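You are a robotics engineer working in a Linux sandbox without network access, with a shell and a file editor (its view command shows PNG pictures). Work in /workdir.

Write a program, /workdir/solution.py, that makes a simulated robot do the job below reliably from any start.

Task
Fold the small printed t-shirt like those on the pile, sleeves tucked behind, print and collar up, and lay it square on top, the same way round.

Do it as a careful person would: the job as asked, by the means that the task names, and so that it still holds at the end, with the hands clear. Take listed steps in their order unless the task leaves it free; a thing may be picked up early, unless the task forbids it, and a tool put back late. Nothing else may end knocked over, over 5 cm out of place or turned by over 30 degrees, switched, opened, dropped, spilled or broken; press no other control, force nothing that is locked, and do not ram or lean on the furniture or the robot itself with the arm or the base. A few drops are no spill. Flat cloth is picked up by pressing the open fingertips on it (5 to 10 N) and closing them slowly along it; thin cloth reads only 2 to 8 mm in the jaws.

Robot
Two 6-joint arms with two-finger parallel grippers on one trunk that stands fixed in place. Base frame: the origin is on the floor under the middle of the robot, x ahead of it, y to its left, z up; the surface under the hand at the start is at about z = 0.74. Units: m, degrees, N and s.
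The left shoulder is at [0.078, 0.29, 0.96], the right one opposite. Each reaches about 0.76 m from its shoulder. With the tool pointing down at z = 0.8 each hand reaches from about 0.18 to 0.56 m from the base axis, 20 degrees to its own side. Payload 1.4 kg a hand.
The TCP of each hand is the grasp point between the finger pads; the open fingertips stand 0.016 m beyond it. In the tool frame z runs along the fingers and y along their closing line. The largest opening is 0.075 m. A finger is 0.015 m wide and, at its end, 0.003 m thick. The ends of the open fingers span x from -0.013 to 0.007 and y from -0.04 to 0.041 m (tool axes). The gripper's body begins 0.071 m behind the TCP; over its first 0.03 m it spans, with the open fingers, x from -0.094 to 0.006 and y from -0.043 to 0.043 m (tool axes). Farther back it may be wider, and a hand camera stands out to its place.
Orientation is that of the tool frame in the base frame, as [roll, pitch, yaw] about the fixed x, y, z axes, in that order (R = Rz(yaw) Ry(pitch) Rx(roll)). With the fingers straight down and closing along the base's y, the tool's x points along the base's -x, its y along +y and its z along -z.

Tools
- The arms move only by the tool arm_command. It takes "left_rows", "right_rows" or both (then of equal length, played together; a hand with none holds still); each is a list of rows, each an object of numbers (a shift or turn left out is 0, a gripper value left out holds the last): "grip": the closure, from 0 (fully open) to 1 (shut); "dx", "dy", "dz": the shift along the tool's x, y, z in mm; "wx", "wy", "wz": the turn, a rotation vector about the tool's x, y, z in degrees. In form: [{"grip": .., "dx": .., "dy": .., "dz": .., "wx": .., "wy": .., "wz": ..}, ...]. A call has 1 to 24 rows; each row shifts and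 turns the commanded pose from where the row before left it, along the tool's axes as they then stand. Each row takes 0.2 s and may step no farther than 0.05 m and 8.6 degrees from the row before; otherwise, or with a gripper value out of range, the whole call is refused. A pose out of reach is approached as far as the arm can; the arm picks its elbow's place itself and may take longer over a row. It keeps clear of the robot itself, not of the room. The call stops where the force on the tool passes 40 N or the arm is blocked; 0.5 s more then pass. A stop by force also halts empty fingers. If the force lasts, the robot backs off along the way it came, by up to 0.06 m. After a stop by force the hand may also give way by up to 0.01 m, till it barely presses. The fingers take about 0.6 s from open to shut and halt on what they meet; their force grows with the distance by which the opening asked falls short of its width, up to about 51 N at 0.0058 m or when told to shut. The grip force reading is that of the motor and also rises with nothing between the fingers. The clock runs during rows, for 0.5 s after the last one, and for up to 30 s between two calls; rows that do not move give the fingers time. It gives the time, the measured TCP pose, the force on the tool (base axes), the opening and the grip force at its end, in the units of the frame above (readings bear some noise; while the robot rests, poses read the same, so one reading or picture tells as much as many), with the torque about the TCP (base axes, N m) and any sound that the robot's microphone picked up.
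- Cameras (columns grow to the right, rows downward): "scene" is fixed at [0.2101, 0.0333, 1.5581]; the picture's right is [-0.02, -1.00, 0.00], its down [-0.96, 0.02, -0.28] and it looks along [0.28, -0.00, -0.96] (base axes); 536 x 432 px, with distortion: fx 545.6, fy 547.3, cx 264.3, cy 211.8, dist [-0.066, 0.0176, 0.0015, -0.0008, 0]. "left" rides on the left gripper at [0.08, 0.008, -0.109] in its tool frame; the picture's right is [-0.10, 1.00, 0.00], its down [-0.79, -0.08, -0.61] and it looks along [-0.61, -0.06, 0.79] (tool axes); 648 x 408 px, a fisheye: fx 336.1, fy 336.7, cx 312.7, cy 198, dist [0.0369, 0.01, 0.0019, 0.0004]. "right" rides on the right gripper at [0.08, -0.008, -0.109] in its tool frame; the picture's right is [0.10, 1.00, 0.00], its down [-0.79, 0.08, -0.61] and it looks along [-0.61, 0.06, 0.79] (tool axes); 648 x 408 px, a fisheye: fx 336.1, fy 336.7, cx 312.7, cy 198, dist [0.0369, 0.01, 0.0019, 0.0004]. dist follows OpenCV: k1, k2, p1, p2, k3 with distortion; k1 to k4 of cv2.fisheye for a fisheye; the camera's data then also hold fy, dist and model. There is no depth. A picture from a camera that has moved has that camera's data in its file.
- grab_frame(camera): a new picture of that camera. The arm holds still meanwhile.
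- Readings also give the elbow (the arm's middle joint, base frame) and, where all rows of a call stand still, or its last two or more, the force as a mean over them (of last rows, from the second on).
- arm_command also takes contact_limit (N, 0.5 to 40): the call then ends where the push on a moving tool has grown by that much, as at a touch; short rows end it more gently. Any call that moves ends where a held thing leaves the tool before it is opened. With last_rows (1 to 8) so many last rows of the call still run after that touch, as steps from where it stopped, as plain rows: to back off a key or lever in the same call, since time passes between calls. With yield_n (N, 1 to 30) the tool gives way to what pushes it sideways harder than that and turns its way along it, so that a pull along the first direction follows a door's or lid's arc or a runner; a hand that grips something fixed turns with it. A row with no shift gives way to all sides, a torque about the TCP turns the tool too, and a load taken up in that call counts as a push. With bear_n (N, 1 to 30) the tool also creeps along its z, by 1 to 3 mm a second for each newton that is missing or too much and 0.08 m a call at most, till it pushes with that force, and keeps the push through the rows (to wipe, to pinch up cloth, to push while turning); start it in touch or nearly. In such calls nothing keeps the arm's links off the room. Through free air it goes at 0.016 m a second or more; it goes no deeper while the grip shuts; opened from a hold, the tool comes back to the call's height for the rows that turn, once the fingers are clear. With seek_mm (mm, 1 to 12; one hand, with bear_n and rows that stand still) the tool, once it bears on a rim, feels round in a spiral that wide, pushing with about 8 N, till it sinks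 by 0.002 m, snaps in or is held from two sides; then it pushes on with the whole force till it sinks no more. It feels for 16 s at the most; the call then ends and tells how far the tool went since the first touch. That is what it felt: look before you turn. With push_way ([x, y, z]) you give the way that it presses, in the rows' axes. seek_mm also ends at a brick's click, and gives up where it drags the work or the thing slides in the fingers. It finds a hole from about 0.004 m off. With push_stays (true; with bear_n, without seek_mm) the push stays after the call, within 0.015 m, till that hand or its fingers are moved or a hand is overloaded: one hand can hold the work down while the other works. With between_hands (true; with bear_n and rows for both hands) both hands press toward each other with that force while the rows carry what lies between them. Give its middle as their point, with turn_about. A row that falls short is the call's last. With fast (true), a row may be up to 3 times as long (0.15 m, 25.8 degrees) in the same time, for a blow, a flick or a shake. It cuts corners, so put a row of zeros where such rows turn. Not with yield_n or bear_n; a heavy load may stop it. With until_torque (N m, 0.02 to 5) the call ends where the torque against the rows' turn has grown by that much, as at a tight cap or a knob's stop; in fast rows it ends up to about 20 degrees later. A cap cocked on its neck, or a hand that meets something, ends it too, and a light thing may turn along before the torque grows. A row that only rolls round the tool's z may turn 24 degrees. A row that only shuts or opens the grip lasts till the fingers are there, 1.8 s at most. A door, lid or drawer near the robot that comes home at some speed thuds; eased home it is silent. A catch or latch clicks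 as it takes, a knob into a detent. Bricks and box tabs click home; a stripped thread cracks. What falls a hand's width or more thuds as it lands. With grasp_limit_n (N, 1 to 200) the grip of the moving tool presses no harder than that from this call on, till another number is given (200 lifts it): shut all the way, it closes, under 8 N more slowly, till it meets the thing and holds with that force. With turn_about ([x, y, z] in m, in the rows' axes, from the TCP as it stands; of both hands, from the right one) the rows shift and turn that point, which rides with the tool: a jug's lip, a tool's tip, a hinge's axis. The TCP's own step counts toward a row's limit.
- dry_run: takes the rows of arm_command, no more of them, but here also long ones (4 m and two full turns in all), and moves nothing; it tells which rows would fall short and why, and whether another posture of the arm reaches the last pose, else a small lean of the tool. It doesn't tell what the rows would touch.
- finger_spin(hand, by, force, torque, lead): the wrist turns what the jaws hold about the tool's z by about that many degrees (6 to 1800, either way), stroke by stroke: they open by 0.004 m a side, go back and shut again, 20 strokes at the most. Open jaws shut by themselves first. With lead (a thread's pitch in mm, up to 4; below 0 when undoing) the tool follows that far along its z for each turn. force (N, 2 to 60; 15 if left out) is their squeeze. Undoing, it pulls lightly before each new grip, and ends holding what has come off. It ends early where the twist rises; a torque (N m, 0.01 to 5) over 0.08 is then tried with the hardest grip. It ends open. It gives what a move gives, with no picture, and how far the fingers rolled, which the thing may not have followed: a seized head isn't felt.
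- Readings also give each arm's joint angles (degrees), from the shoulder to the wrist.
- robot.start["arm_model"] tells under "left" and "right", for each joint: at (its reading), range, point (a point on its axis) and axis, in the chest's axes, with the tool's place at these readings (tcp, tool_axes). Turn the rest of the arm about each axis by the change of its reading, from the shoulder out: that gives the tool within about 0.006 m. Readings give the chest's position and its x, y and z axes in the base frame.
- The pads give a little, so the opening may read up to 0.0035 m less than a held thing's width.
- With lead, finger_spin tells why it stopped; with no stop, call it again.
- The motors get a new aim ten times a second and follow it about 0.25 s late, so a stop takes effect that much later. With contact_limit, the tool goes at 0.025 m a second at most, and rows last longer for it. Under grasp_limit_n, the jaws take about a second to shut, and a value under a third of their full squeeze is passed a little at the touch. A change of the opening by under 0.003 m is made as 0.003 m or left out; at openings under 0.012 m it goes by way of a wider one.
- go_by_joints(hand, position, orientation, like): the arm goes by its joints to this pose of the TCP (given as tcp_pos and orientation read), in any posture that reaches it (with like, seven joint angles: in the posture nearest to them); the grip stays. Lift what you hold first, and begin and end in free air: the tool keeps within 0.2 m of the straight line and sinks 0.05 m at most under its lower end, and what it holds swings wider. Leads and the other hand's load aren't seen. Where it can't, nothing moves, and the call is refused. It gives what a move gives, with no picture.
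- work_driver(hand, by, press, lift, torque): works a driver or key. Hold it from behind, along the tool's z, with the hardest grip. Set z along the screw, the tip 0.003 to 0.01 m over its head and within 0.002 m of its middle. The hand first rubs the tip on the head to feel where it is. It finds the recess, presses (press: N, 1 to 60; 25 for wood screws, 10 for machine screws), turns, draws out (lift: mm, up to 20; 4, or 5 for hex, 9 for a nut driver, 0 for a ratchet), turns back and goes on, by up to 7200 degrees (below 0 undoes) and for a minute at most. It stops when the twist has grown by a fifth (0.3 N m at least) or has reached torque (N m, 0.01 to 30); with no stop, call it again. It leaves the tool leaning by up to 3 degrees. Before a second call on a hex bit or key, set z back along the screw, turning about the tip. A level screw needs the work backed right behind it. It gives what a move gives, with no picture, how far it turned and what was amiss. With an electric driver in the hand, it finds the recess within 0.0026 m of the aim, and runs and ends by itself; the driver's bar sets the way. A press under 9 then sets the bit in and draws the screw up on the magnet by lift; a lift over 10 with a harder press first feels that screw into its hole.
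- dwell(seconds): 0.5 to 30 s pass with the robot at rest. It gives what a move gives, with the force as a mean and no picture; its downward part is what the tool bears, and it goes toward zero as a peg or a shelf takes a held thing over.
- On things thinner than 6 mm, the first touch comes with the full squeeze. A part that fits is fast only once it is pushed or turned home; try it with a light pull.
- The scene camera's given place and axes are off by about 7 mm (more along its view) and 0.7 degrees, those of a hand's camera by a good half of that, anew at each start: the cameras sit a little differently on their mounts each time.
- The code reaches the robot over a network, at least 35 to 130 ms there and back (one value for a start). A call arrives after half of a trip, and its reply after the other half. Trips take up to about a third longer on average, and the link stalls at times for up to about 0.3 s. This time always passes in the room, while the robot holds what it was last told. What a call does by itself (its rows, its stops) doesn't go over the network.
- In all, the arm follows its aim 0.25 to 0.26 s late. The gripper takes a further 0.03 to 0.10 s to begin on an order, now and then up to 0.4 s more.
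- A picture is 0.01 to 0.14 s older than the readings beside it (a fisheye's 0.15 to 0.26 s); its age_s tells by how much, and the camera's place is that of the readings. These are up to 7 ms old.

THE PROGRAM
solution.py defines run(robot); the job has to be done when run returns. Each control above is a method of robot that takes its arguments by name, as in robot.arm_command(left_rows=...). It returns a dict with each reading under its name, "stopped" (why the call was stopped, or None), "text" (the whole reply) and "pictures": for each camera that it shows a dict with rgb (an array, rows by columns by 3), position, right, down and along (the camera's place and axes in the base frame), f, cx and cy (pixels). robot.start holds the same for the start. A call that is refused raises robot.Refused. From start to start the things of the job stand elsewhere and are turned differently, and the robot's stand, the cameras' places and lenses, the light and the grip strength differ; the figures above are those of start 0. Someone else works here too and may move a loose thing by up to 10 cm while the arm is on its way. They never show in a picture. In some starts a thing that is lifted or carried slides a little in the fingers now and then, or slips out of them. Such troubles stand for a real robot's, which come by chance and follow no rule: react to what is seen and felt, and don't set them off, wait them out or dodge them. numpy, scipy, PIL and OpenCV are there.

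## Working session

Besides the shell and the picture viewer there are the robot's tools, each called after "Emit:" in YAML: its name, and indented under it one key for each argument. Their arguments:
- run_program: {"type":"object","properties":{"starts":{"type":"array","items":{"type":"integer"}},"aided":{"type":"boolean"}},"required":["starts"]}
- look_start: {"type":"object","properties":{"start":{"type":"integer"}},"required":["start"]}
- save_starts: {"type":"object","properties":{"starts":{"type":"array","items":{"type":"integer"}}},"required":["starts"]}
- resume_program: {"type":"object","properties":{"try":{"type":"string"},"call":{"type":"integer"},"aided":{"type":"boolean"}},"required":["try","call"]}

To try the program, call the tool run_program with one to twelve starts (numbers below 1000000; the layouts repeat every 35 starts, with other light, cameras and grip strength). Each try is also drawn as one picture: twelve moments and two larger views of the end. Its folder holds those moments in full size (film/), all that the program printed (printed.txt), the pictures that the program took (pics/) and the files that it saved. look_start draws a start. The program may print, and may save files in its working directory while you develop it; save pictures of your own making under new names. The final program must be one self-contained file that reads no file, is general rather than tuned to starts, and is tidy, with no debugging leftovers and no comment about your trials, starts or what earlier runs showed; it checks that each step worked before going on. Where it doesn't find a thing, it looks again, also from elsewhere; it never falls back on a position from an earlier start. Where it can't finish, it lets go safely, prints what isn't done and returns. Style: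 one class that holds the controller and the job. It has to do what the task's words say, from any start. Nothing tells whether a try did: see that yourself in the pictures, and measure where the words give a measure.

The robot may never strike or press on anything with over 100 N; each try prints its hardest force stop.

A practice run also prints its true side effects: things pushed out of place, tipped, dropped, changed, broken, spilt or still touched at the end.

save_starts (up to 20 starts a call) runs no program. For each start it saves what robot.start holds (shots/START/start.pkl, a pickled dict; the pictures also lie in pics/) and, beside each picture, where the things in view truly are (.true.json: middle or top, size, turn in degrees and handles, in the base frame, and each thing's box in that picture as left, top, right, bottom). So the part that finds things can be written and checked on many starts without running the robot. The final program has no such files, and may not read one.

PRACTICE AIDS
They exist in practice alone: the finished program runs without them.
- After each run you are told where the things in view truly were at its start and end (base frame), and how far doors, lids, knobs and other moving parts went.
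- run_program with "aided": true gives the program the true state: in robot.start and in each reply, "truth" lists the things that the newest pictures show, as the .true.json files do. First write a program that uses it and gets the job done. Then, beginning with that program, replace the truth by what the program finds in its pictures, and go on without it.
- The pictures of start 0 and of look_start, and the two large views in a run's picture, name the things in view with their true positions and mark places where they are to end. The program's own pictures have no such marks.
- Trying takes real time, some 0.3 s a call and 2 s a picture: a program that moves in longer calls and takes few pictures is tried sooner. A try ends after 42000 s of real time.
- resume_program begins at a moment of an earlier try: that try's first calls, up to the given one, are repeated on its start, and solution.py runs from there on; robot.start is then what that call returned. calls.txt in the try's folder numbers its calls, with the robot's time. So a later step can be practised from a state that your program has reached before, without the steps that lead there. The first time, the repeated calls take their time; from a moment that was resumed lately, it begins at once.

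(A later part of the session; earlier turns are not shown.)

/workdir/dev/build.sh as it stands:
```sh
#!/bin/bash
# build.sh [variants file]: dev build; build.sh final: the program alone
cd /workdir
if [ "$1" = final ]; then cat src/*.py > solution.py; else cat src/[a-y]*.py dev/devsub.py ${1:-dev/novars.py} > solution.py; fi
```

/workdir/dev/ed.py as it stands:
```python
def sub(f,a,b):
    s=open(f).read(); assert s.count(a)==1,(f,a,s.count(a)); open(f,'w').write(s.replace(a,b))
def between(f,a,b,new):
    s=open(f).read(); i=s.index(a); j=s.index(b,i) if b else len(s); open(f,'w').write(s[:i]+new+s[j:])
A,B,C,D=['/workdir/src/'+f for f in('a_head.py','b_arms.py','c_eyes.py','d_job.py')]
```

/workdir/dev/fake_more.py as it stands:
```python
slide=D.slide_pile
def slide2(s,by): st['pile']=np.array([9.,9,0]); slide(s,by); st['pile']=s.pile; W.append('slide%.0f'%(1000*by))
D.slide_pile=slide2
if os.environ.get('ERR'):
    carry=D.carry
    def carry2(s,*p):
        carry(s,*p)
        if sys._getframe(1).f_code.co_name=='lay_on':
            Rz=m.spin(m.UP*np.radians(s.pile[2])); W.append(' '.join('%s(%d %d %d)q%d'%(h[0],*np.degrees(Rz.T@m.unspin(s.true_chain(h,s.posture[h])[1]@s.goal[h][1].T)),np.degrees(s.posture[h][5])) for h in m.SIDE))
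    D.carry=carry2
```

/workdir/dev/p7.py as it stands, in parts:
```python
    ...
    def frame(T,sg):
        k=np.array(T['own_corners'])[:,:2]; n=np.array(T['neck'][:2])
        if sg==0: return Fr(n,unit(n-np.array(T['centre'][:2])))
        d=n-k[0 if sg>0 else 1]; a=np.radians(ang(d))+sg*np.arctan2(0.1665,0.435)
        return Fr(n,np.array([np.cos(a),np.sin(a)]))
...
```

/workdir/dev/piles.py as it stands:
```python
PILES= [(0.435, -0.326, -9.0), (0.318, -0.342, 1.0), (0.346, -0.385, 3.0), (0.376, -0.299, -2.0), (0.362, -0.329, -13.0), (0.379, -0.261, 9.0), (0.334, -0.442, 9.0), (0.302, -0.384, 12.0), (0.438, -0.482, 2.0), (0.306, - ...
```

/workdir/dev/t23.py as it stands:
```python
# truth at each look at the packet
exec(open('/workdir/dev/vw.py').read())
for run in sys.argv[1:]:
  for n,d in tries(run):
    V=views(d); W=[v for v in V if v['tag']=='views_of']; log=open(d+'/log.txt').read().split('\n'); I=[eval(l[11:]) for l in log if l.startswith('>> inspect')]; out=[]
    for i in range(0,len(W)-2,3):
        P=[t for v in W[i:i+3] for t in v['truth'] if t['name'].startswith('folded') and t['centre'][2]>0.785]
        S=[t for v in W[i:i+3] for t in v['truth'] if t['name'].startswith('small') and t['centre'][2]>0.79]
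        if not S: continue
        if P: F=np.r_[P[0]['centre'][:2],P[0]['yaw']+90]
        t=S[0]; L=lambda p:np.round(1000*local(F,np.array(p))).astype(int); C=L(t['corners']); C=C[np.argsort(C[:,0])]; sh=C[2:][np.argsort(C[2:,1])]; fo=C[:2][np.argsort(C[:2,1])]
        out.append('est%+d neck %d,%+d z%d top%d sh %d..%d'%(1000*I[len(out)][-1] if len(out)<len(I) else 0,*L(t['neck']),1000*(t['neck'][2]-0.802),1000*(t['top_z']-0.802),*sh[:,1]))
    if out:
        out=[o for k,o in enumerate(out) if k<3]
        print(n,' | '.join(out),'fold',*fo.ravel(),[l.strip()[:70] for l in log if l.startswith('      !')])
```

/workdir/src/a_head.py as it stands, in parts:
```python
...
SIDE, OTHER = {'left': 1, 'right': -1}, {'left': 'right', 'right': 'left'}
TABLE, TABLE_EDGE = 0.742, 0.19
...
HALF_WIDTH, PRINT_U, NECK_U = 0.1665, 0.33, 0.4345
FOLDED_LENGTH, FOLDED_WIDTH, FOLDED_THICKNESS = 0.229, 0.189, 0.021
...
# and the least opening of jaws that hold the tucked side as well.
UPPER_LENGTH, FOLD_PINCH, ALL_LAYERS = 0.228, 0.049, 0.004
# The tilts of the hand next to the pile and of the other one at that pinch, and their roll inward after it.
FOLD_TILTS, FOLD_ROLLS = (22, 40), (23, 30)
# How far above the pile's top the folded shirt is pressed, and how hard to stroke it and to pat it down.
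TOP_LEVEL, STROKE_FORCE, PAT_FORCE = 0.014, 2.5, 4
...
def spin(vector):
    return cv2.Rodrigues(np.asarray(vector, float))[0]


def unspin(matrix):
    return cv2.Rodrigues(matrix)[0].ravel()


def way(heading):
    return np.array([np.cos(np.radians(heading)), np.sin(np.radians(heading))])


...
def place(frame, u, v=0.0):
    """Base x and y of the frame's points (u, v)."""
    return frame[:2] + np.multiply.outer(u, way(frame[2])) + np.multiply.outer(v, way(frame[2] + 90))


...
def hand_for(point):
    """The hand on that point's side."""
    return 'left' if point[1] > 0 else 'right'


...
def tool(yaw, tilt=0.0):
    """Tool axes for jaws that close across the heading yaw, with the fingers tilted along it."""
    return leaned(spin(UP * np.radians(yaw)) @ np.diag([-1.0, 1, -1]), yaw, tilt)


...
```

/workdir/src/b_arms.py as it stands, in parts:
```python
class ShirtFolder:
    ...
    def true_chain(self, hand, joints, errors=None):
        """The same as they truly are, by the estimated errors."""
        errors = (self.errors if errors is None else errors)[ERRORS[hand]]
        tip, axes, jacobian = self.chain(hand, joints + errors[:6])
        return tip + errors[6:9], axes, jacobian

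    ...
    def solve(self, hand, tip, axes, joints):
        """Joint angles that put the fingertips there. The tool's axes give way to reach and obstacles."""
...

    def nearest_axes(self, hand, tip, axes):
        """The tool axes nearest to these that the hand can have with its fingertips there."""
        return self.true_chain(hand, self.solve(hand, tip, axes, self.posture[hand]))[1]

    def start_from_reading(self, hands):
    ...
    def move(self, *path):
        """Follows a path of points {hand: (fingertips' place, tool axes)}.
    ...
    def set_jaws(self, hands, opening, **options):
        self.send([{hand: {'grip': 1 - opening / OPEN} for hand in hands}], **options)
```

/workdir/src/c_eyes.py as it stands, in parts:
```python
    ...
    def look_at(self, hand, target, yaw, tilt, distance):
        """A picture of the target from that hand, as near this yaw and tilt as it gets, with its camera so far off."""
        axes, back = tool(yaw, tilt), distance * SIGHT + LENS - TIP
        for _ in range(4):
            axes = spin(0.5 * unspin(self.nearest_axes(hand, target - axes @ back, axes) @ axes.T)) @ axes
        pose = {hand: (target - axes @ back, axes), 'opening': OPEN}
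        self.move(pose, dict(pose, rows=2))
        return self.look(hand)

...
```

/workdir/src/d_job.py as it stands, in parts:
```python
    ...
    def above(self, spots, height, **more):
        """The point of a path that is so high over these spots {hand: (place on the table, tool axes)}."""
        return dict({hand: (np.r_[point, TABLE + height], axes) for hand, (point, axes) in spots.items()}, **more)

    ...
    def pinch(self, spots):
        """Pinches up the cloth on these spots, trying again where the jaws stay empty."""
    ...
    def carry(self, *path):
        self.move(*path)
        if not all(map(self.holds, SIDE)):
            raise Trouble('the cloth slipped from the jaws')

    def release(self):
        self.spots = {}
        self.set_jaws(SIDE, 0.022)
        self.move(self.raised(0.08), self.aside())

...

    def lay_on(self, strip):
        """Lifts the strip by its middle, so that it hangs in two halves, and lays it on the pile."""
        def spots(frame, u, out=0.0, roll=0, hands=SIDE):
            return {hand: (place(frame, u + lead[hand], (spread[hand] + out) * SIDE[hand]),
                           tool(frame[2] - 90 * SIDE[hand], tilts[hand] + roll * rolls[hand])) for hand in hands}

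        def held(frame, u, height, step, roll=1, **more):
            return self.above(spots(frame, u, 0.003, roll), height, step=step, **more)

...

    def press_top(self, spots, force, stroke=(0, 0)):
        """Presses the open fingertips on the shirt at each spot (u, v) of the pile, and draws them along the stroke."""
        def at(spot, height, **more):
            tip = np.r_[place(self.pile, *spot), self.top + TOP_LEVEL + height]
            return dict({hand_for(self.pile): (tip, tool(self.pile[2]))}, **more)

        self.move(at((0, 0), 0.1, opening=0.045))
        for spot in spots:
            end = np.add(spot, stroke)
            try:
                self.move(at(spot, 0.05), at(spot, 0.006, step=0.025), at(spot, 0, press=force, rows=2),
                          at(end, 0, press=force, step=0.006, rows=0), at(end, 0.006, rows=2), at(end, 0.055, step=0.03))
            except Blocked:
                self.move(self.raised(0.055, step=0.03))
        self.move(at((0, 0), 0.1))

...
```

```bash
cd /workdir && cp -r src src_028 && python3 - <<'E'
exec(open('dev/ed.py').read())
sub(A,"FOLD_TILTS, FOLD_ROLLS = (22, 40), (23, 30)","FOLD_TILTS, FOLD_ROLLS = (22, 40), (23, 30)\nEASE = 1.3")
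sub(B,'''    def nearest_axes(self, hand, tip, axes):
        """The tool axes nearest to these that the hand can have with its fingertips there."""
        return self.true_chain(hand, self.solve(hand, tip, axes, self.posture[hand]))[1]
''','''    def forced_turn(self, hand, tip, axes):
        """The turn from these tool axes to the nearest that the hand can have with its fingertips there."""
        return unspin(self.true_chain(hand, self.solve(hand, tip, axes, self.posture[hand]))[1] @ axes.T)
''')
sub(C,"spin(0.5 * unspin(self.nearest_axes(hand, target - axes @ back, axes) @ axes.T)) @ axes","spin(0.5 * self.forced_turn(hand, target - axes @ back, axes)) @ axes")
between(D,"    def lay_on(self, strip):","    def press_top",'''    def pinch_fold(self, strip):
        """Pinches all layers of the strip at both ends of its last fold. Gives how far from the middle."""
        spread, thin = dict.fromkeys(SIDE, FOLD_PINCH), list(SIDE)
        self.move(self.above({hand: self.fold_spot(hand, strip, FOLD_U, FOLD_PINCH + 0.04) for hand in SIDE}, 0.15))
        for out in (0, 0.012, -0.008, 0.02):
            if out:
                self.set_jaws(thin, 0.022)
            spread.update(dict.fromkeys(thin, FOLD_PINCH + out))
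            self.pinch({hand: self.fold_spot(hand, strip, FOLD_U, spread[hand]) for hand in thin})
            thin = [hand for hand in thin if self.reading[hand + '_opening'] < ALL_LAYERS]
            if not thin:
                break
        return spread

    def fold_spot(self, hand, frame, u, out, roll=0.0):
        """The place so far out on that hand's side of the frame, and tool axes that point inward and close along u."""
        tilt = FOLD_TILTS[hand != hand_for(self.pile)] + roll
        return place(frame, u, out * SIDE[hand]), tool(frame[2] - 90 * SIDE[hand], tilt)

    def lay_on(self, strip):
        """Lifts the strip by its middle, so that it hangs in two halves, and lays it on the pile."""
        def held(frame, u, height, step, rolls, **more):
            spots = {hand: self.fold_spot(hand, frame, u + lead[hand], spread[hand] + 0.003, rolls[hand]) for hand in SIDE}
            return self.above(spots, height, step=step, **more)

        spread, lead = self.pinch_fold(strip), dict.fromkeys(SIDE, 0.0)
        near, level, edge = hand_for(self.pile), self.top - TABLE, FOLDED_LENGTH / 2
        rolls, hanging = {hand: FOLD_ROLLS[hand != near] for hand in SIDE}, level + UPPER_LENGTH
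        # Too much roll buckles the collar: what the long reach adds to it, the hand next to the pile takes off.
        landing = held(self.pile, edge + 0.01, hanging, 0, rolls)
        added = sum(-side * self.forced_turn(hand, *landing[hand])[:2] @ way(self.pile[2]) for hand, side in SIDE.items())
        eased = dict(rolls, **{near: rolls[near] - EASE * max(0, np.degrees(added) - 6)})
        lift = (held(strip, FOLD_U + 0.01, 0.12, 0.03, dict.fromkeys(SIDE, 0)),
                held(strip, FOLD_U + 0.02, hanging + 0.04, 0.04, eased))
        # A wrist that can't turn all the way with the shirt draws its corner back, and so is led ahead.
        laid = held(self.pile, -edge, level + 0.025, 0, rolls)
        lead = {hand: 0.016 * side * self.forced_turn(hand, *laid[hand])[2] for hand, side in SIDE.items()}
        self.carry(*lift, held(self.pile, edge + 0.01, hanging + 0.04, 0.035, eased),
                   held(self.pile, edge + 0.01, hanging + 0.035, 0.035, eased, rows=2))
        self.carry(held(self.pile, edge + 0.01, hanging, 0.02, eased), held(self.pile, 0.04 - edge, level + 0.035, 0.025, rolls),
                   held(self.pile, 0.02 - edge, level + 0.025, 0.02, rolls))
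        self.release()

''')
sub(A,"UPPER_LENGTH, FOLD_PINCH, ALL_LAYERS = 0.228, 0.049, 0.004","UPPER_LENGTH, FOLD_PINCH, ALL_LAYERS = 0.228, 0.049, 0.004\nFOLD_U = NECK_U - UPPER_LENGTH")
E
grep -n nearest_axes src/* dev/fake*.py dev/devsub.py; cat > dev/v7.py <<'E'
VARS={n:{'EASE':2.0} for n in (57,127,35,54)}
E
dev/build.sh dev/v7.py && ERR=1 OMP_NUM_THREADS=1 TURN=45 timeout 550 python3 dev/fake.py 0 8 22 26 2>&1 | tail -8
```

```text
The shirt lies folded on the pile.
The shirt lies folded on the pile.
The shirt lies folded on the pile.
The shirt lies folded on the pile.
0 cpu 6 sim 238.9 slide60; l(-18 -13 21)q-9 r(2 -20 -9)q-81; l(0 0 0)q-23 r(0 0 0)q-106; slide-66
8 cpu 6 sim 246.1 slide175; l(-16 -8 13)q-7 r(-1 -24 -15)q-92; l(0 0 0)q-12 r(-7 4 -9)q-112; slide-181
22 cpu 6 sim 254.8 pull77; slide85; l(-18 -12 20)q-9 r(3 -26 -9)q-81; l(0 0 0)q-21 r(0 0 0)q-106; slide-91
26 cpu 5 sim 180.3 l(-12 -4 6)q-8 r(-11 -25 -16)q-112; carry2@122 body-4; l(0 5 -17)q-11 r(-19 18 -18)q-112; release@128 body-3
```

Emit:
run_program:
  starts: [22,57,92,127,0,35,19,54,4,20,16,25]
  aided: true

```text
start 22: the program ran to its end; ended at 321 s after 160 calls; force stops 1, the hardest at 40 N; side effects: none; picture: runs/029_start22/film.png
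truly, at the start (base frame, m): small printed t-shirt middle [0.535, 0.067, 0.742], its own corners (two of the hem, then the upper outer ends) [[0.305, 0.235, 0.742], [0.302, -0.098, 0.742], [0.648, -0.186, 0.743], [0.652, 0.318, 0.743]], the middle of its top edge [0.738, 0.066, 0.742], 100% lying open; folded printed t-shirt middle [0.472, -0.33, 0.792], turned -94.0 degrees; folded printed t-shirt middle [0.475, -0.339, 0.771], turned -93.0 degrees; folded printed t-shirt middle [0.48, -0.336, 0.75], turned -96.0 degrees
truly, at the end (base frame, m): small printed t-shirt middle [0.463, -0.323, 0.818], its own corners (two of the hem, then the upper outer ends) [[0.517, -0.314, 0.805], [0.554, -0.349, 0.81], [0.508, -0.323, 0.831], [0.496, -0.318, 0.805]], the middle of its top edge [0.57, -0.338, 0.804], 25% lying open; folded printed t-shirt middle [0.477, -0.33, 0.792], turned -96.0 degrees; folded printed t-shirt middle [0.48, -0.332, 0.771], turned -95.0 degrees; folded printed t-shirt middle [0.484, -0.332, 0.75], turned -95.0 degrees; banded t-shirt roll middle [0.472, -0.548, 0.76], turned -89.0 degrees
truly, parts that move: brown carton left bottom flap turns from 90 (shut) to 0 (open) degrees: 0 at the start, 0 to 0 on the way, 0 at the end; brown carton left wall turns from 90 (shut) to 0 (open) degrees: 2 at the start, 2 to 2 on the way, 2 at the end; brown carton front bottom flap turns from 90 (shut) to 0 (open) degrees: 0 at the start, 0 to 0 on the way, 0 at the end; brown carton left top flap turns from 90 (shut) to 0 (open) degrees: 0 at the start, 0 to 0 on the way, 0 at the end; brown carton front top flap turns from 90 (shut) to 0 (open) degrees: 0 at the start, 0 to 0 on the way, 0 at the end
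Trouble in 'slide pile home': stopped in row 6 (right hand): the force on the tool passed its limit at 40 N (the readings are from after the stop); the commanded pose is now the measured one
The shirt lies folded on the pile.

start 57: the program ran to its end; ended at 298 s after 146 calls; force stops 0; side effects: none; picture: runs/029_start57/film.png
truly, at the start (base frame, m): small printed t-shirt middle [0.535, 0.067, 0.742], its own corners (two of the hem, then the upper outer ends) [[0.305, 0.235, 0.742], [0.302, -0.098, 0.742], [0.648, -0.186, 0.743], [0.652, 0.318, 0.743]], the middle of its top edge [0.738, 0.066, 0.742], 100% lying open; folded printed t-shirt middle [0.472, -0.33, 0.792], turned -94.0 degrees; folded printed t-shirt middle [0.475, -0.339, 0.771], turned -93.0 degrees; folded printed t-shirt middle [0.48, -0.336, 0.75], turned -96.0 degrees
truly, at the end (base frame, m): small printed t-shirt middle [0.465, -0.326, 0.817], its own corners (two of the hem, then the upper outer ends) [[0.546, -0.32, 0.807], [0.552, -0.388, 0.821], [0.504, -0.343, 0.824], [0.514, -0.318, 0.808]], the middle of its top edge [0.569, -0.343, 0.811], 25% lying open; folded printed t-shirt middle [0.479, -0.33, 0.792], turned -94.0 degrees; folded printed t-shirt middle [0.482, -0.334, 0.771], turned -94.0 degrees; folded printed t-shirt middle [0.486, -0.334, 0.75], turned -94.0 degrees; banded t-shirt roll middle [0.472, -0.548, 0.76], turned -89.0 degrees
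truly, parts that move: brown carton left bottom flap turns from 90 (shut) to 0 (open) degrees: 0 at the start, 0 to 0 on the way, 0 at the end; brown carton left wall turns from 90 (shut) to 0 (open) degrees: 2 at the start, 2 to 2 on the way, 2 at the end; brown carton front bottom flap turns from 90 (shut) to 0 (open) degrees: 0 at the start, 0 to 0 on the way, 0 at the end; brown carton left top flap turns from 90 (shut) to 0 (open) degrees: 0 at the start, 0 to 0 on the way, 0 at the end; brown carton front top flap turns from 90 (shut) to 0 (open) degrees: 0 at the start, 0 to 0 on the way, 0 at the end
The shirt lies folded on the pile.

start 92: the program ran to its end; ended at 292 s after 146 calls; force stops 0; side effects: none; picture: runs/029_start92/film.png
truly, at the start (base frame, m): small printed t-shirt middle [0.535, 0.067, 0.742], its own corners (two of the hem, then the upper outer ends) [[0.305, 0.235, 0.742], [0.302, -0.098, 0.742], [0.648, -0.186, 0.743], [0.651, 0.319, 0.743]], the middle of its top edge [0.738, 0.066, 0.742], 100% lying open; folded printed t-shirt middle [0.472, -0.329, 0.792], turned -94.0 degrees; folded printed t-shirt middle [0.475, -0.339, 0.771], turned -93.0 degrees; folded printed t-shirt middle [0.481, -0.336, 0.75], turned -96.0 degrees
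truly, at the end (base frame, m): small printed t-shirt middle [0.465, -0.329, 0.815], its own corners (two of the hem, then the upper outer ends) [[0.541, -0.292, 0.813], [0.527, -0.421, 0.809], [0.513, -0.338, 0.828], [0.522, -0.319, 0.803]], the middle of its top edge [0.571, -0.361, 0.804], 29% lying open; folded printed t-shirt middle [0.473, -0.334, 0.792], turned -99.0 degrees; folded printed t-shirt middle [0.477, -0.335, 0.771], turned -95.0 degrees; folded printed t-shirt middle [0.481, -0.335, 0.75], turned -95.0 degrees; banded t-shirt roll middle [0.472, -0.548, 0.76], turned -89.0 degrees
truly, parts that move: brown carton left bottom flap turns from 90 (shut) to 0 (open) degrees: 0 at the start, 0 to 0 on the way, 0 at the end; brown carton left wall turns from 90 (shut) to 0 (open) degrees: 2 at the start, 2 to 2 on the way, 2 at the end; brown carton front bottom flap turns from 90 (shut) to 0 (open) degrees: 0 at the start, 0 to 0 on the way, 0 at the end; brown carton left top flap turns from 90 (shut) to 0 (open) degrees: 0 at the start, 0 to 0 on the way, 0 at the end; brown carton front top flap turns from 90 (shut) to 0 (open) degrees: 0 at the start, 0 to 0 on the way, 0 at the end
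The shirt lies folded on the pile.

start 127: the program ran to its end; ended at 311 s after 156 calls; force stops 0; side effects: none; picture: runs/029_start127/film.png
truly, at the start (base frame, m): small printed t-shirt middle [0.535, 0.067, 0.742], its own corners (two of the hem, then the upper outer ends) [[0.305, 0.235, 0.742], [0.302, -0.098, 0.742], [0.648, -0.186, 0.743], [0.651, 0.319, 0.743]], the middle of its top edge [0.738, 0.066, 0.742], 100% lying open; folded printed t-shirt middle [0.472, -0.329, 0.792], turned -94.0 degrees; folded printed t-shirt middle [0.475, -0.339, 0.771], turned -93.0 degrees; folded printed t-shirt middle [0.481, -0.336, 0.75], turned -96.0 degrees
truly, at the end (base frame, m): small printed t-shirt middle [0.476, -0.321, 0.816], its own corners (two of the hem, then the upper outer ends) [[0.576, -0.302, 0.804], [0.536, -0.426, 0.814], [0.506, -0.347, 0.809], [0.515, -0.326, 0.812]], the middle of its top edge [0.579, -0.324, 0.804], 27% lying open; folded printed t-shirt middle [0.483, -0.329, 0.792], turned -95.0 degrees; folded printed t-shirt middle [0.486, -0.334, 0.771], turned -95.0 degrees; folded printed t-shirt middle [0.49, -0.334, 0.75], turned -95.0 degrees; banded t-shirt roll middle [0.472, -0.548, 0.76], turned -89.0 degrees
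truly, parts that move: brown carton left bottom flap turns from 90 (shut) to 0 (open) degrees: 0 at the start, 0 to 0 on the way, 0 at the end; brown carton left wall turns from 90 (shut) to 0 (open) degrees: 2 at the start, 2 to 2 on the way, 2 at the end; brown carton front bottom flap turns from 90 (shut) to 0 (open) degrees: 0 at the start, 0 to 0 on the way, 0 at the end; brown carton left top flap turns from 90 (shut) to 0 (open) degrees: 0 at the start, 0 to 0 on the way, 0 at the end; brown carton front top flap turns from 90 (shut) to 0 (open) degrees: 0 at the start, 0 to 0 on the way, 0 at the end
The shirt lies folded on the pile.

start 0: the program ran to its end; ended at 275 s after 137 calls; force stops 0; side effects: none; picture: runs/029_start0/film.png
truly, at the start (base frame, m): small printed t-shirt middle [0.454, 0.096, 0.742], its own corners (two of the hem, then the upper outer ends) [[0.226, 0.268, 0.742], [0.219, -0.065, 0.742], [0.563, -0.159, 0.743], [0.574, 0.346, 0.743]], the middle of its top edge [0.657, 0.092, 0.742], 100% lying open; folded printed t-shirt middle [0.435, -0.326, 0.792], turned -99.0 degrees; folded printed t-shirt middle [0.438, -0.339, 0.771], turned -98.0 degrees; folded printed t-shirt middle [0.444, -0.335, 0.75], turned -101.0 degrees
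truly, at the end (base frame, m): small printed t-shirt middle [0.427, -0.325, 0.817], its own corners (two of the hem, then the upper outer ends) [[0.49, -0.331, 0.811], [0.504, -0.403, 0.805], [0.45, -0.336, 0.816], [0.465, -0.332, 0.813]], the middle of its top edge [0.537, -0.349, 0.814], 26% lying open; folded printed t-shirt middle [0.435, -0.324, 0.792], turned -99.0 degrees; folded printed t-shirt middle [0.438, -0.332, 0.771], turned -97.0 degrees; folded printed t-shirt middle [0.444, -0.333, 0.75], turned -99.0 degrees; banded t-shirt roll middle [0.472, -0.548, 0.76], turned -89.0 degrees
truly, parts that move: brown carton left bottom flap turns from 90 (shut) to 0 (open) degrees: 0 at the start, 0 to 0 on the way, 0 at the end; brown carton left wall turns from 90 (shut) to 0 (open) degrees: 2 at the start, 2 to 2 on the way, 2 at the end; brown carton front bottom flap turns from 90 (shut) to 0 (open) degrees: 0 at the start, 0 to 0 on the way, 0 at the end; brown carton left top flap turns from 90 (shut) to 0 (open) degrees: 0 at the start, 0 to 0 on the way, 0 at the end; brown carton front top flap turns from 90 (shut) to 0 (open) degrees: 0 at the start, 0 to 0 on the way, 0 at the end
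The shirt lies folded on the pile.

start 35: the program ran to its end; ended at 321 s after 165 calls; force stops 0; side effects: none; picture: runs/029_start35/film.png
truly, at the start (base frame, m): small printed t-shirt middle [0.454, 0.096, 0.742], its own corners (two of the hem, then the upper outer ends) [[0.226, 0.268, 0.742], [0.219, -0.065, 0.742], [0.563, -0.159, 0.743], [0.575, 0.345, 0.743]], the middle of its top edge [0.657, 0.091, 0.742], 100% lying open; folded printed t-shirt middle [0.435, -0.326, 0.792], turned -99.0 degrees; folded printed t-shirt middle [0.437, -0.34, 0.771], turned -98.0 degrees; folded printed t-shirt middle [0.443, -0.335, 0.75], turned -101.0 degrees
truly, at the end (base frame, m): small printed t-shirt middle [0.433, -0.316, 0.814], its own corners (two of the hem, then the upper outer ends) [[0.492, -0.282, 0.809], [0.471, -0.378, 0.806], [0.47, -0.31, 0.803], [0.498, -0.341, 0.808]], the middle of its top edge [0.558, -0.336, 0.781], 29% lying open; folded printed t-shirt middle [0.436, -0.32, 0.792], turned -101.0 degrees; folded printed t-shirt middle [0.438, -0.331, 0.771], turned -99.0 degrees; folded printed t-shirt middle [0.442, -0.333, 0.75], turned -100.0 degrees; banded t-shirt roll middle [0.472, -0.548, 0.76], turned -89.0 degrees
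truly, parts that move: brown carton left bottom flap turns from 90 (shut) to 0 (open) degrees: 0 at the start, 0 to 0 on the way, 0 at the end; brown carton left wall turns from 90 (shut) to 0 (open) degrees: 2 at the start, 2 to 2 on the way, 2 at the end; brown carton front bottom flap turns from 90 (shut) to 0 (open) degrees: 0 at the start, 0 to 0 on the way, 0 at the end; brown carton left top flap turns from 90 (shut) to 0 (open) degrees: 0 at the start, 0 to 0 on the way, 0 at the end; brown carton front top flap turns from 90 (shut) to 0 (open) degrees: 0 at the start, 0 to 0 on the way, 0 at the end
Trouble in 'check shirt': the shirt doesn't lie square on the pile
Trouble in 'check shirt': the shirt doesn't lie square on the pile
Not done: check shirt

start 19: the program ran to its end; ended at 297 s after 145 calls; force stops 0; side effects: none; picture: runs/029_start19/film.png
truly, at the start (base frame, m): small printed t-shirt middle [0.522, -0.001, 0.742], its own corners (two of the hem, then the upper outer ends) [[0.3, 0.178, 0.742], [0.282, -0.155, 0.742], [0.623, -0.26, 0.743], [0.651, 0.244, 0.743]], the middle of its top edge [0.725, -0.013, 0.742], 100% lying open; folded printed t-shirt middle [0.371, -0.412, 0.792], turned -107.0 degrees; folded printed t-shirt middle [0.371, -0.423, 0.771], turned -106.0 degrees; folded printed t-shirt middle [0.378, -0.417, 0.75], turned -108.0 degrees
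truly, at the end (base frame, m): small printed t-shirt middle [0.358, -0.41, 0.817], its own corners (two of the hem, then the upper outer ends) [[0.444, -0.441, 0.814], [0.423, -0.479, 0.811], [0.386, -0.437, 0.829], [0.418, -0.44, 0.815]], the middle of its top edge [0.464, -0.441, 0.808], 26% lying open; folded printed t-shirt middle [0.376, -0.415, 0.792], turned -108.0 degrees; folded printed t-shirt middle [0.377, -0.419, 0.771], turned -108.0 degrees; folded printed t-shirt middle [0.38, -0.42, 0.75], turned -108.0 degrees; banded t-shirt roll middle [0.472, -0.648, 0.76], turned -89.0 degrees
truly, parts that move: brown carton left bottom flap turns from 90 (shut) to 0 (open) degrees: 0 at the start, 0 to 0 on the way, 0 at the end; brown carton front bottom flap turns from 90 (shut) to 0 (open) degrees: 0 at the start, 0 to 0 on the way, 0 at the end; brown carton left wall turns from 90 (shut) to 0 (open) degrees: 2 at the start, 2 to 2 on the way, 2 at the end; brown carton left top flap turns from 90 (shut) to 0 (open) degrees: 0 at the start, 0 to 0 on the way, 0 at the end
The shirt lies folded on the pile.

start 54: the program ran to its end; ended at 290 s after 145 calls; force stops 0; side effects: none; picture: runs/029_start54/film.png
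truly, at the start (base frame, m): small printed t-shirt middle [0.522, -0.001, 0.742], its own corners (two of the hem, then the upper outer ends) [[0.3, 0.178, 0.742], [0.282, -0.155, 0.742], [0.623, -0.26, 0.743], [0.651, 0.244, 0.743]], the middle of its top edge [0.725, -0.013, 0.742], 100% lying open; folded printed t-shirt middle [0.371, -0.412, 0.792], turned -107.0 degrees; folded printed t-shirt middle [0.371, -0.423, 0.771], turned -106.0 degrees; folded printed t-shirt middle [0.378, -0.417, 0.75], turned -108.0 degrees
truly, at the end (base frame, m): small printed t-shirt middle [0.362, -0.412, 0.815], its own corners (two of the hem, then the upper outer ends) [[0.432, -0.404, 0.804], [0.434, -0.49, 0.811], [0.388, -0.417, 0.818], [0.432, -0.442, 0.81]], the middle of its top edge [0.464, -0.457, 0.804], 27% lying open; folded printed t-shirt middle [0.372, -0.415, 0.792], turned -108.0 degrees; folded printed t-shirt middle [0.374, -0.418, 0.771], turned -108.0 degrees; folded printed t-shirt middle [0.377, -0.418, 0.75], turned -108.0 degrees; banded t-shirt roll middle [0.472, -0.648, 0.76], turned -89.0 degrees
truly, parts that move: brown carton left bottom flap turns from 90 (shut) to 0 (open) degrees: 0 at the start, 0 to 0 on the way, 0 at the end; brown carton front bottom flap turns from 90 (shut) to 0 (open) degrees: 0 at the start, 0 to 0 on the way, 0 at the end; brown carton left wall turns from 90 (shut) to 0 (open) degrees: 2 at the start, 2 to 2 on the way, 2 at the end; brown carton left top flap turns from 90 (shut) to 0 (open) degrees: 0 at the start, 0 to 0 on the way, 0 at the end
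The shirt lies folded on the pile.

start 4: the program ran to its end; ended at 211 s after 111 calls; force stops 0; side effects: none; picture: runs/029_start4/film.png
truly, at the start (base frame, m): small printed t-shirt middle [0.432, 0.071, 0.742], its own corners (two of the hem, then the upper outer ends) [[0.212, 0.253, 0.742], [0.19, -0.08, 0.742], [0.529, -0.189, 0.743], [0.564, 0.315, 0.743]], the middle of its top edge [0.634, 0.057, 0.742], 100% lying open; folded printed t-shirt middle [0.362, -0.329, 0.792], turned -103.0 degrees; folded printed t-shirt middle [0.363, -0.343, 0.771], turned -102.0 degrees; folded printed t-shirt middle [0.37, -0.336, 0.75], turned -104.0 degrees
truly, at the end (base frame, m): small printed t-shirt middle [0.355, -0.333, 0.816], its own corners (two of the hem, then the upper outer ends) [[0.415, -0.332, 0.804], [0.42, -0.403, 0.809], [0.391, -0.359, 0.816], [0.414, -0.351, 0.803]], the middle of its top edge [0.469, -0.365, 0.803], 28% lying open; folded printed t-shirt middle [0.362, -0.329, 0.792], turned -103.0 degrees; folded printed t-shirt middle [0.363, -0.343, 0.771], turned -102.0 degrees; folded printed t-shirt middle [0.37, -0.336, 0.75], turned -104.0 degrees; banded t-shirt roll middle [0.422, -0.548, 0.76], turned -89.0 degrees; brown carton left bottom flap middle [0.43, -0.73, 0.748], turned to 0.0 degrees (shut 90.0, open 0.0)
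truly, parts that move: brown carton left bottom flap turns from 90 (shut) to 0 (open) degrees: 0 at the start, 0 to 0 on the way, 0 at the end; brown carton left wall turns from 90 (shut) to 0 (open) degrees: 2 at the start, 2 to 2 on the way, 2 at the end; brown carton front bottom flap turns from 90 (shut) to 0 (open) degrees: 0 at the start, 0 to 0 on the way, 0 at the end; brown carton left top flap turns from 90 (shut) to 0 (open) degrees: 0 at the start, 0 to 0 on the way, 0 at the end
The shirt lies folded on the pile.

start 20: the program ran to its end; ended at 307 s after 159 calls; force stops 0; side effects: none; picture: runs/029_start20/film.png
truly, at the start (base frame, m): small printed t-shirt middle [0.506, -0.032, 0.742], its own corners (two of the hem, then the upper outer ends) [[0.286, 0.149, 0.742], [0.264, -0.183, 0.742], [0.604, -0.292, 0.743], [0.637, 0.212, 0.743]], the middle of its top edge [0.709, -0.046, 0.742], 100% lying open; folded printed t-shirt middle [0.437, -0.429, 0.792], turned -94.0 degrees; folded printed t-shirt middle [0.44, -0.438, 0.771], turned -93.0 degrees; folded printed t-shirt middle [0.446, -0.434, 0.75], turned -95.0 degrees
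truly, at the end (base frame, m): small printed t-shirt middle [0.436, -0.429, 0.816], its own corners (two of the hem, then the upper outer ends) [[0.516, -0.395, 0.808], [0.517, -0.484, 0.808], [0.486, -0.43, 0.813], [0.465, -0.447, 0.82]], the middle of its top edge [0.551, -0.429, 0.803], 27% lying open; folded printed t-shirt middle [0.437, -0.431, 0.792], turned -94.0 degrees; folded printed t-shirt middle [0.44, -0.436, 0.771], turned -94.0 degrees; folded printed t-shirt middle [0.444, -0.436, 0.75], turned -94.0 degrees; banded t-shirt roll middle [0.472, -0.648, 0.76], turned -89.0 degrees
truly, parts that move: brown carton left bottom flap turns from 90 (shut) to 0 (open) degrees: 0 at the start, 0 to 0 on the way, 0 at the end; brown carton left wall turns from 90 (shut) to 0 (open) degrees: 2 at the start, 2 to 2 on the way, 2 at the end; brown carton front bottom flap turns from 90 (shut) to 0 (open) degrees: 0 at the start, 0 to 0 on the way, 0 at the end; brown carton left top flap turns from 90 (shut) to 0 (open) degrees: 0 at the start, 0 to 0 on the way, 0 at the end; brown carton front top flap turns from 90 (shut) to 0 (open) degrees: 0 at the start, 0 to 0 on the way, 0 at the end
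The shirt lies folded on the pile.

start 16: the program ran to its end; ended at 278 s after 144 calls; force stops 0; side effects: none; picture: runs/029_start16/film.png
truly, at the start (base frame, m): small printed t-shirt middle [0.503, 0.041, 0.742], its own corners (two of the hem, then the upper outer ends) [[0.263, 0.196, 0.742], [0.28, -0.137, 0.742], [0.63, -0.205, 0.743], [0.605, 0.299, 0.743]], the middle of its top edge [0.706, 0.052, 0.742], 100% lying open; folded printed t-shirt middle [0.351, -0.365, 0.792], turned -99.0 degrees; folded printed t-shirt middle [0.353, -0.378, 0.771], turned -98.0 degrees; folded printed t-shirt middle [0.359, -0.374, 0.75], turned -101.0 degrees
truly, at the end (base frame, m): small printed t-shirt middle [0.348, -0.359, 0.816], its own corners (two of the hem, then the upper outer ends) [[0.415, -0.351, 0.804], [0.416, -0.439, 0.812], [0.386, -0.385, 0.818], [0.383, -0.357, 0.806]], the middle of its top edge [0.452, -0.377, 0.812], 28% lying open; folded printed t-shirt middle [0.357, -0.365, 0.792], turned -101.0 degrees; folded printed t-shirt middle [0.358, -0.376, 0.771], turned -98.0 degrees; folded printed t-shirt middle [0.362, -0.378, 0.75], turned -100.0 degrees; banded t-shirt roll middle [0.422, -0.598, 0.76], turned -89.0 degrees
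truly, parts that move: brown carton left bottom flap turns from 90 (shut) to 0 (open) degrees: 0 at the start, 0 to 0 on the way, 0 at the end; brown carton front bottom flap turns from 90 (shut) to 0 (open) degrees: 0 at the start, 0 to 0 on the way, 0 at the end; brown carton left wall turns from 90 (shut) to 0 (open) degrees: 2 at the start, 2 to 2 on the way, 2 at the end; brown carton left top flap turns from 90 (shut) to 0 (open) degrees: 0 at the start, 0 to 0 on the way, 0 at the end; brown carton front top flap turns from 90 (shut) to 0 (open) degrees: 0 at the start, 0 to 0 on the way, 0 at the end
The shirt lies folded on the pile.

start 25: the program ran to its end; ended at 304 s after 155 calls; force stops 0; side effects: none; picture: runs/029_start25/film.png
truly, at the start (base frame, m): small printed t-shirt middle [0.533, -0.033, 0.742], its own corners (two of the hem, then the upper outer ends) [[0.304, 0.136, 0.742], [0.3, -0.197, 0.742], [0.644, -0.287, 0.743], [0.651, 0.218, 0.743]], the middle of its top edge [0.736, -0.036, 0.742], 100% lying open; folded printed t-shirt middle [0.362, -0.406, 0.792], turned -92.0 degrees; folded printed t-shirt middle [0.366, -0.414, 0.771], turned -91.0 degrees; folded printed t-shirt middle [0.371, -0.41, 0.75], turned -94.0 degrees
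truly, at the end (base frame, m): small printed t-shirt middle [0.362, -0.403, 0.816], its own corners (two of the hem, then the upper outer ends) [[0.454, -0.383, 0.804], [0.445, -0.437, 0.81], [0.409, -0.395, 0.812], [0.383, -0.396, 0.814]], the middle of its top edge [0.479, -0.403, 0.805], 28% lying open; folded printed t-shirt middle [0.367, -0.401, 0.792], turned -93.0 degrees; folded printed t-shirt middle [0.37, -0.407, 0.771], turned -91.0 degrees; folded printed t-shirt middle [0.374, -0.409, 0.75], turned -92.0 degrees; banded t-shirt roll middle [0.472, -0.648, 0.76], turned -89.0 degrees
truly, parts that move: brown carton left bottom flap turns from 90 (shut) to 0 (open) degrees: 0 at the start, 0 to 0 on the way, 0 at the end; brown carton front bottom flap turns from 90 (shut) to 0 (open) degrees: 0 at the start, 0 to 0 on the way, 0 at the end; brown carton left wall turns from 90 (shut) to 0 (open) degrees: 2 at the start, 2 to 2 on the way, 2 at the end; brown carton left top flap turns from 90 (shut) to 0 (open) degrees: 0 at the start, 0 to 0 on the way, 0 at the end
The shirt lies folded on the pile.
```

```bash
cd /workdir && python3 dev/t23.py 29 | cut -c1-200; python3 dev/ev.py 29 all f >/dev/null; python3 dev/t15.py 29; grep -B3 -A3 'force on the tool' runs/029_start22/log.txt | cut -c1-150 | head -12
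```

```text
0 est-4 neck 105,-3 z15 top51 sh -71..82 | est-7 neck 105,-6 z12 top38 sh -72..84 | est-4 neck 105,-6 z12 top38 sh -72..84 fold -89 -87 -103 80 []
4 est+0 neck 105,-5 z2 top46 sh -90..97 | est-3 neck 112,-11 z1 top35 sh -87..98 fold -106 -83 -93 84 []
16 est+6 neck 89,+6 z9 top48 sh -87..99 | est+4 neck 95,+6 z10 top38 sh -90..105 | est+8 neck 95,+6 z10 top38 sh -90..105 fold -104 -82 -107 86 []
19 est+7 neck 94,+7 z14 top54 sh -71..105 | est+0 neck 93,+3 z6 top38 sh -85..104 | est+2 neck 93,+3 z6 top38 sh -85..104 fold -108 -84 -107 83 []
20 est+22 neck 103,+26 z6 top47 sh -69..105 | est+0 neck 113,+10 z2 top44 sh -81..77 | est+1 neck 114,+12 z2 top35 sh -84..92 fold -92 -85 -97 79 []
22 est-4 neck 95,-2 z2 top47 sh -80..90 | est-11 neck 96,+1 z2 top43 sh -78..100 | est-9 neck 96,+1 z2 top43 sh -78..100 fold -97 -83 -113 79 ['! stopped in row 6 (right hand): the force on the tool p
25 est+21 neck 101,+14 z9 top44 sh -89..93 | est+5 neck 112,+2 z5 top40 sh -91..85 | est+9 neck 111,+4 z3 top35 sh -94..91 fold -99 -88 -97 88 []
35 est+7 neck 123,+10 z-19 top40 sh -78..99 | est+4 neck 122,+8 z-20 top30 sh -79..98 | est+6 neck 122,+8 z-20 top30 sh -79..98 fold -100 -83 -109 77 []
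54 est+2 neck 98,-2 z2 top43 sh -88..95 | est-5 neck 98,-12 z2 top36 sh -84..97 | est-4 neck 98,-12 z2 top36 sh -84..97 fold -109 -79 -104 81 []
57 est+2 neck 96,-6 z13 top47 sh -70..78 | est-2 neck 91,-5 z9 top39 sh -77..85 | est+0 neck 91,-5 z9 top39 sh -77..85 fold -103 -80 -105 83 []
92 est+0 neck 101,-8 z2 top43 sh -93..90 | est-14 neck 98,-10 z2 top42 sh -95..90 | est-12 neck 98,-10 z2 top42 sh -95..90 fold -101 -85 -109 77 []
127 est+30 neck 87,+35 z2 top47 sh -60..120 | est+8 neck 88,+12 z2 top48 sh -79..101 | est+4 neck 94,+15 z2 top41 sh -81..104 fold -108 -70 -97 85 []
29   0   -2   -1    7    0   89   36    8   19   19  -10   94  731  =>   -9   12  157    5  105
29   4    0    0   10   -1   91   35    9   17   21  -12   96  744  =>  -11    1  185    5  112
29  16   17    1    5   -1   88   37    6   18   15  -14   93  736  =>    6   10  197    8   96
29  19    9   -3    5    3   89   36    8   13   20   -9   91  743  =>    2    6  188    9   92
29  20   -5    2    2   -2   90   36    7   22   18  -12   91  738  =>   10    1  168   -2  114
29  22    3    0    0   -8   91   36    9   32   19  -13   93  735  =>    2    2  170    7   93
29  25   -1    2    6   -1   87   38    5   19   12  -18   91  731  =>    4    3  185   -2  112
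29  35    7   -2   12    7   90   28    9   20   20   -8   93  730  =>    8  -21  176    9  123
29  54    5   -2    3    1   88   32    8   15   19   -7   95  740  =>  -12    2  182    5  100
29  57   14   -2    6  -13   89   27    8   34   17   -8   91  731  =>   -7    9  162    4   91
29  92   19    1   -1   -7   90   37    9   30   20  -12   97  735  =>  -11    2  188   -2  101
29 127   24   -2    0  -10   90   26    9   34   19   -7   96  733  =>   13    2  185   11   95
       neck0 midv  dz   du  tiltL tiltR pitL pitR yawL yawR  gap reach => neckv neckz shw shmid necku
slide_pile t=265.6 r=4492 n13 | 0.295 0.422 0.999 e(-5 2 -1) Fz-1 o74.9 | 0.439 -0.160 0.944 e(-36 -52 193) Fz-0 o74.9
slide_pile t=268.7 r=4498 n12 | 0.295 0.422 0.999 e(-5 2 -1) Fz-0 o74.9 | 0.473 -0.100 0.760 e(-1 7 9) Fz0 o74.9
slide_pile t=270.7 r=4502 n15 | 0.295 0.421 0.999 e(0 0 0) Fz0 o74.9 | 0.477 -0.132 0.756 e(0 0 0) Fz0 o74.9
      ! stopped in row 6 (right hand): the force on the tool passed its limit at 40 N (the readings are from after the stop); the commanded pose is no
SAY put_back  Trouble)(stopped) <run_path>.Trouble: stopped in row 6 (right hand): the force on the tool passed its limit at 40 N (the readings are fr
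release    t=272.7 r=4506 n1 | 0.295 0.421 0.999 e(0 0 0) Fz0 o21.8 | 0.474 -0.133 0.756 e(-2 -1 0) Fz1 o22.1
release    t=277.4 r=4578 n20 | 0.307 0.423 0.997 e(7 3 -3) Fz1 o74.6 | 0.293 -0.415 1.002 e(-7 5 2) Fz1 o74.9
look_at    t=280.5 r=4583 n12 | 0.307 0.423 0.997 e(7 3 -3) Fz1 o74.6 | 0.435 -0.246 0.953 e(-12 3 -5) Fz0 o74.9
```

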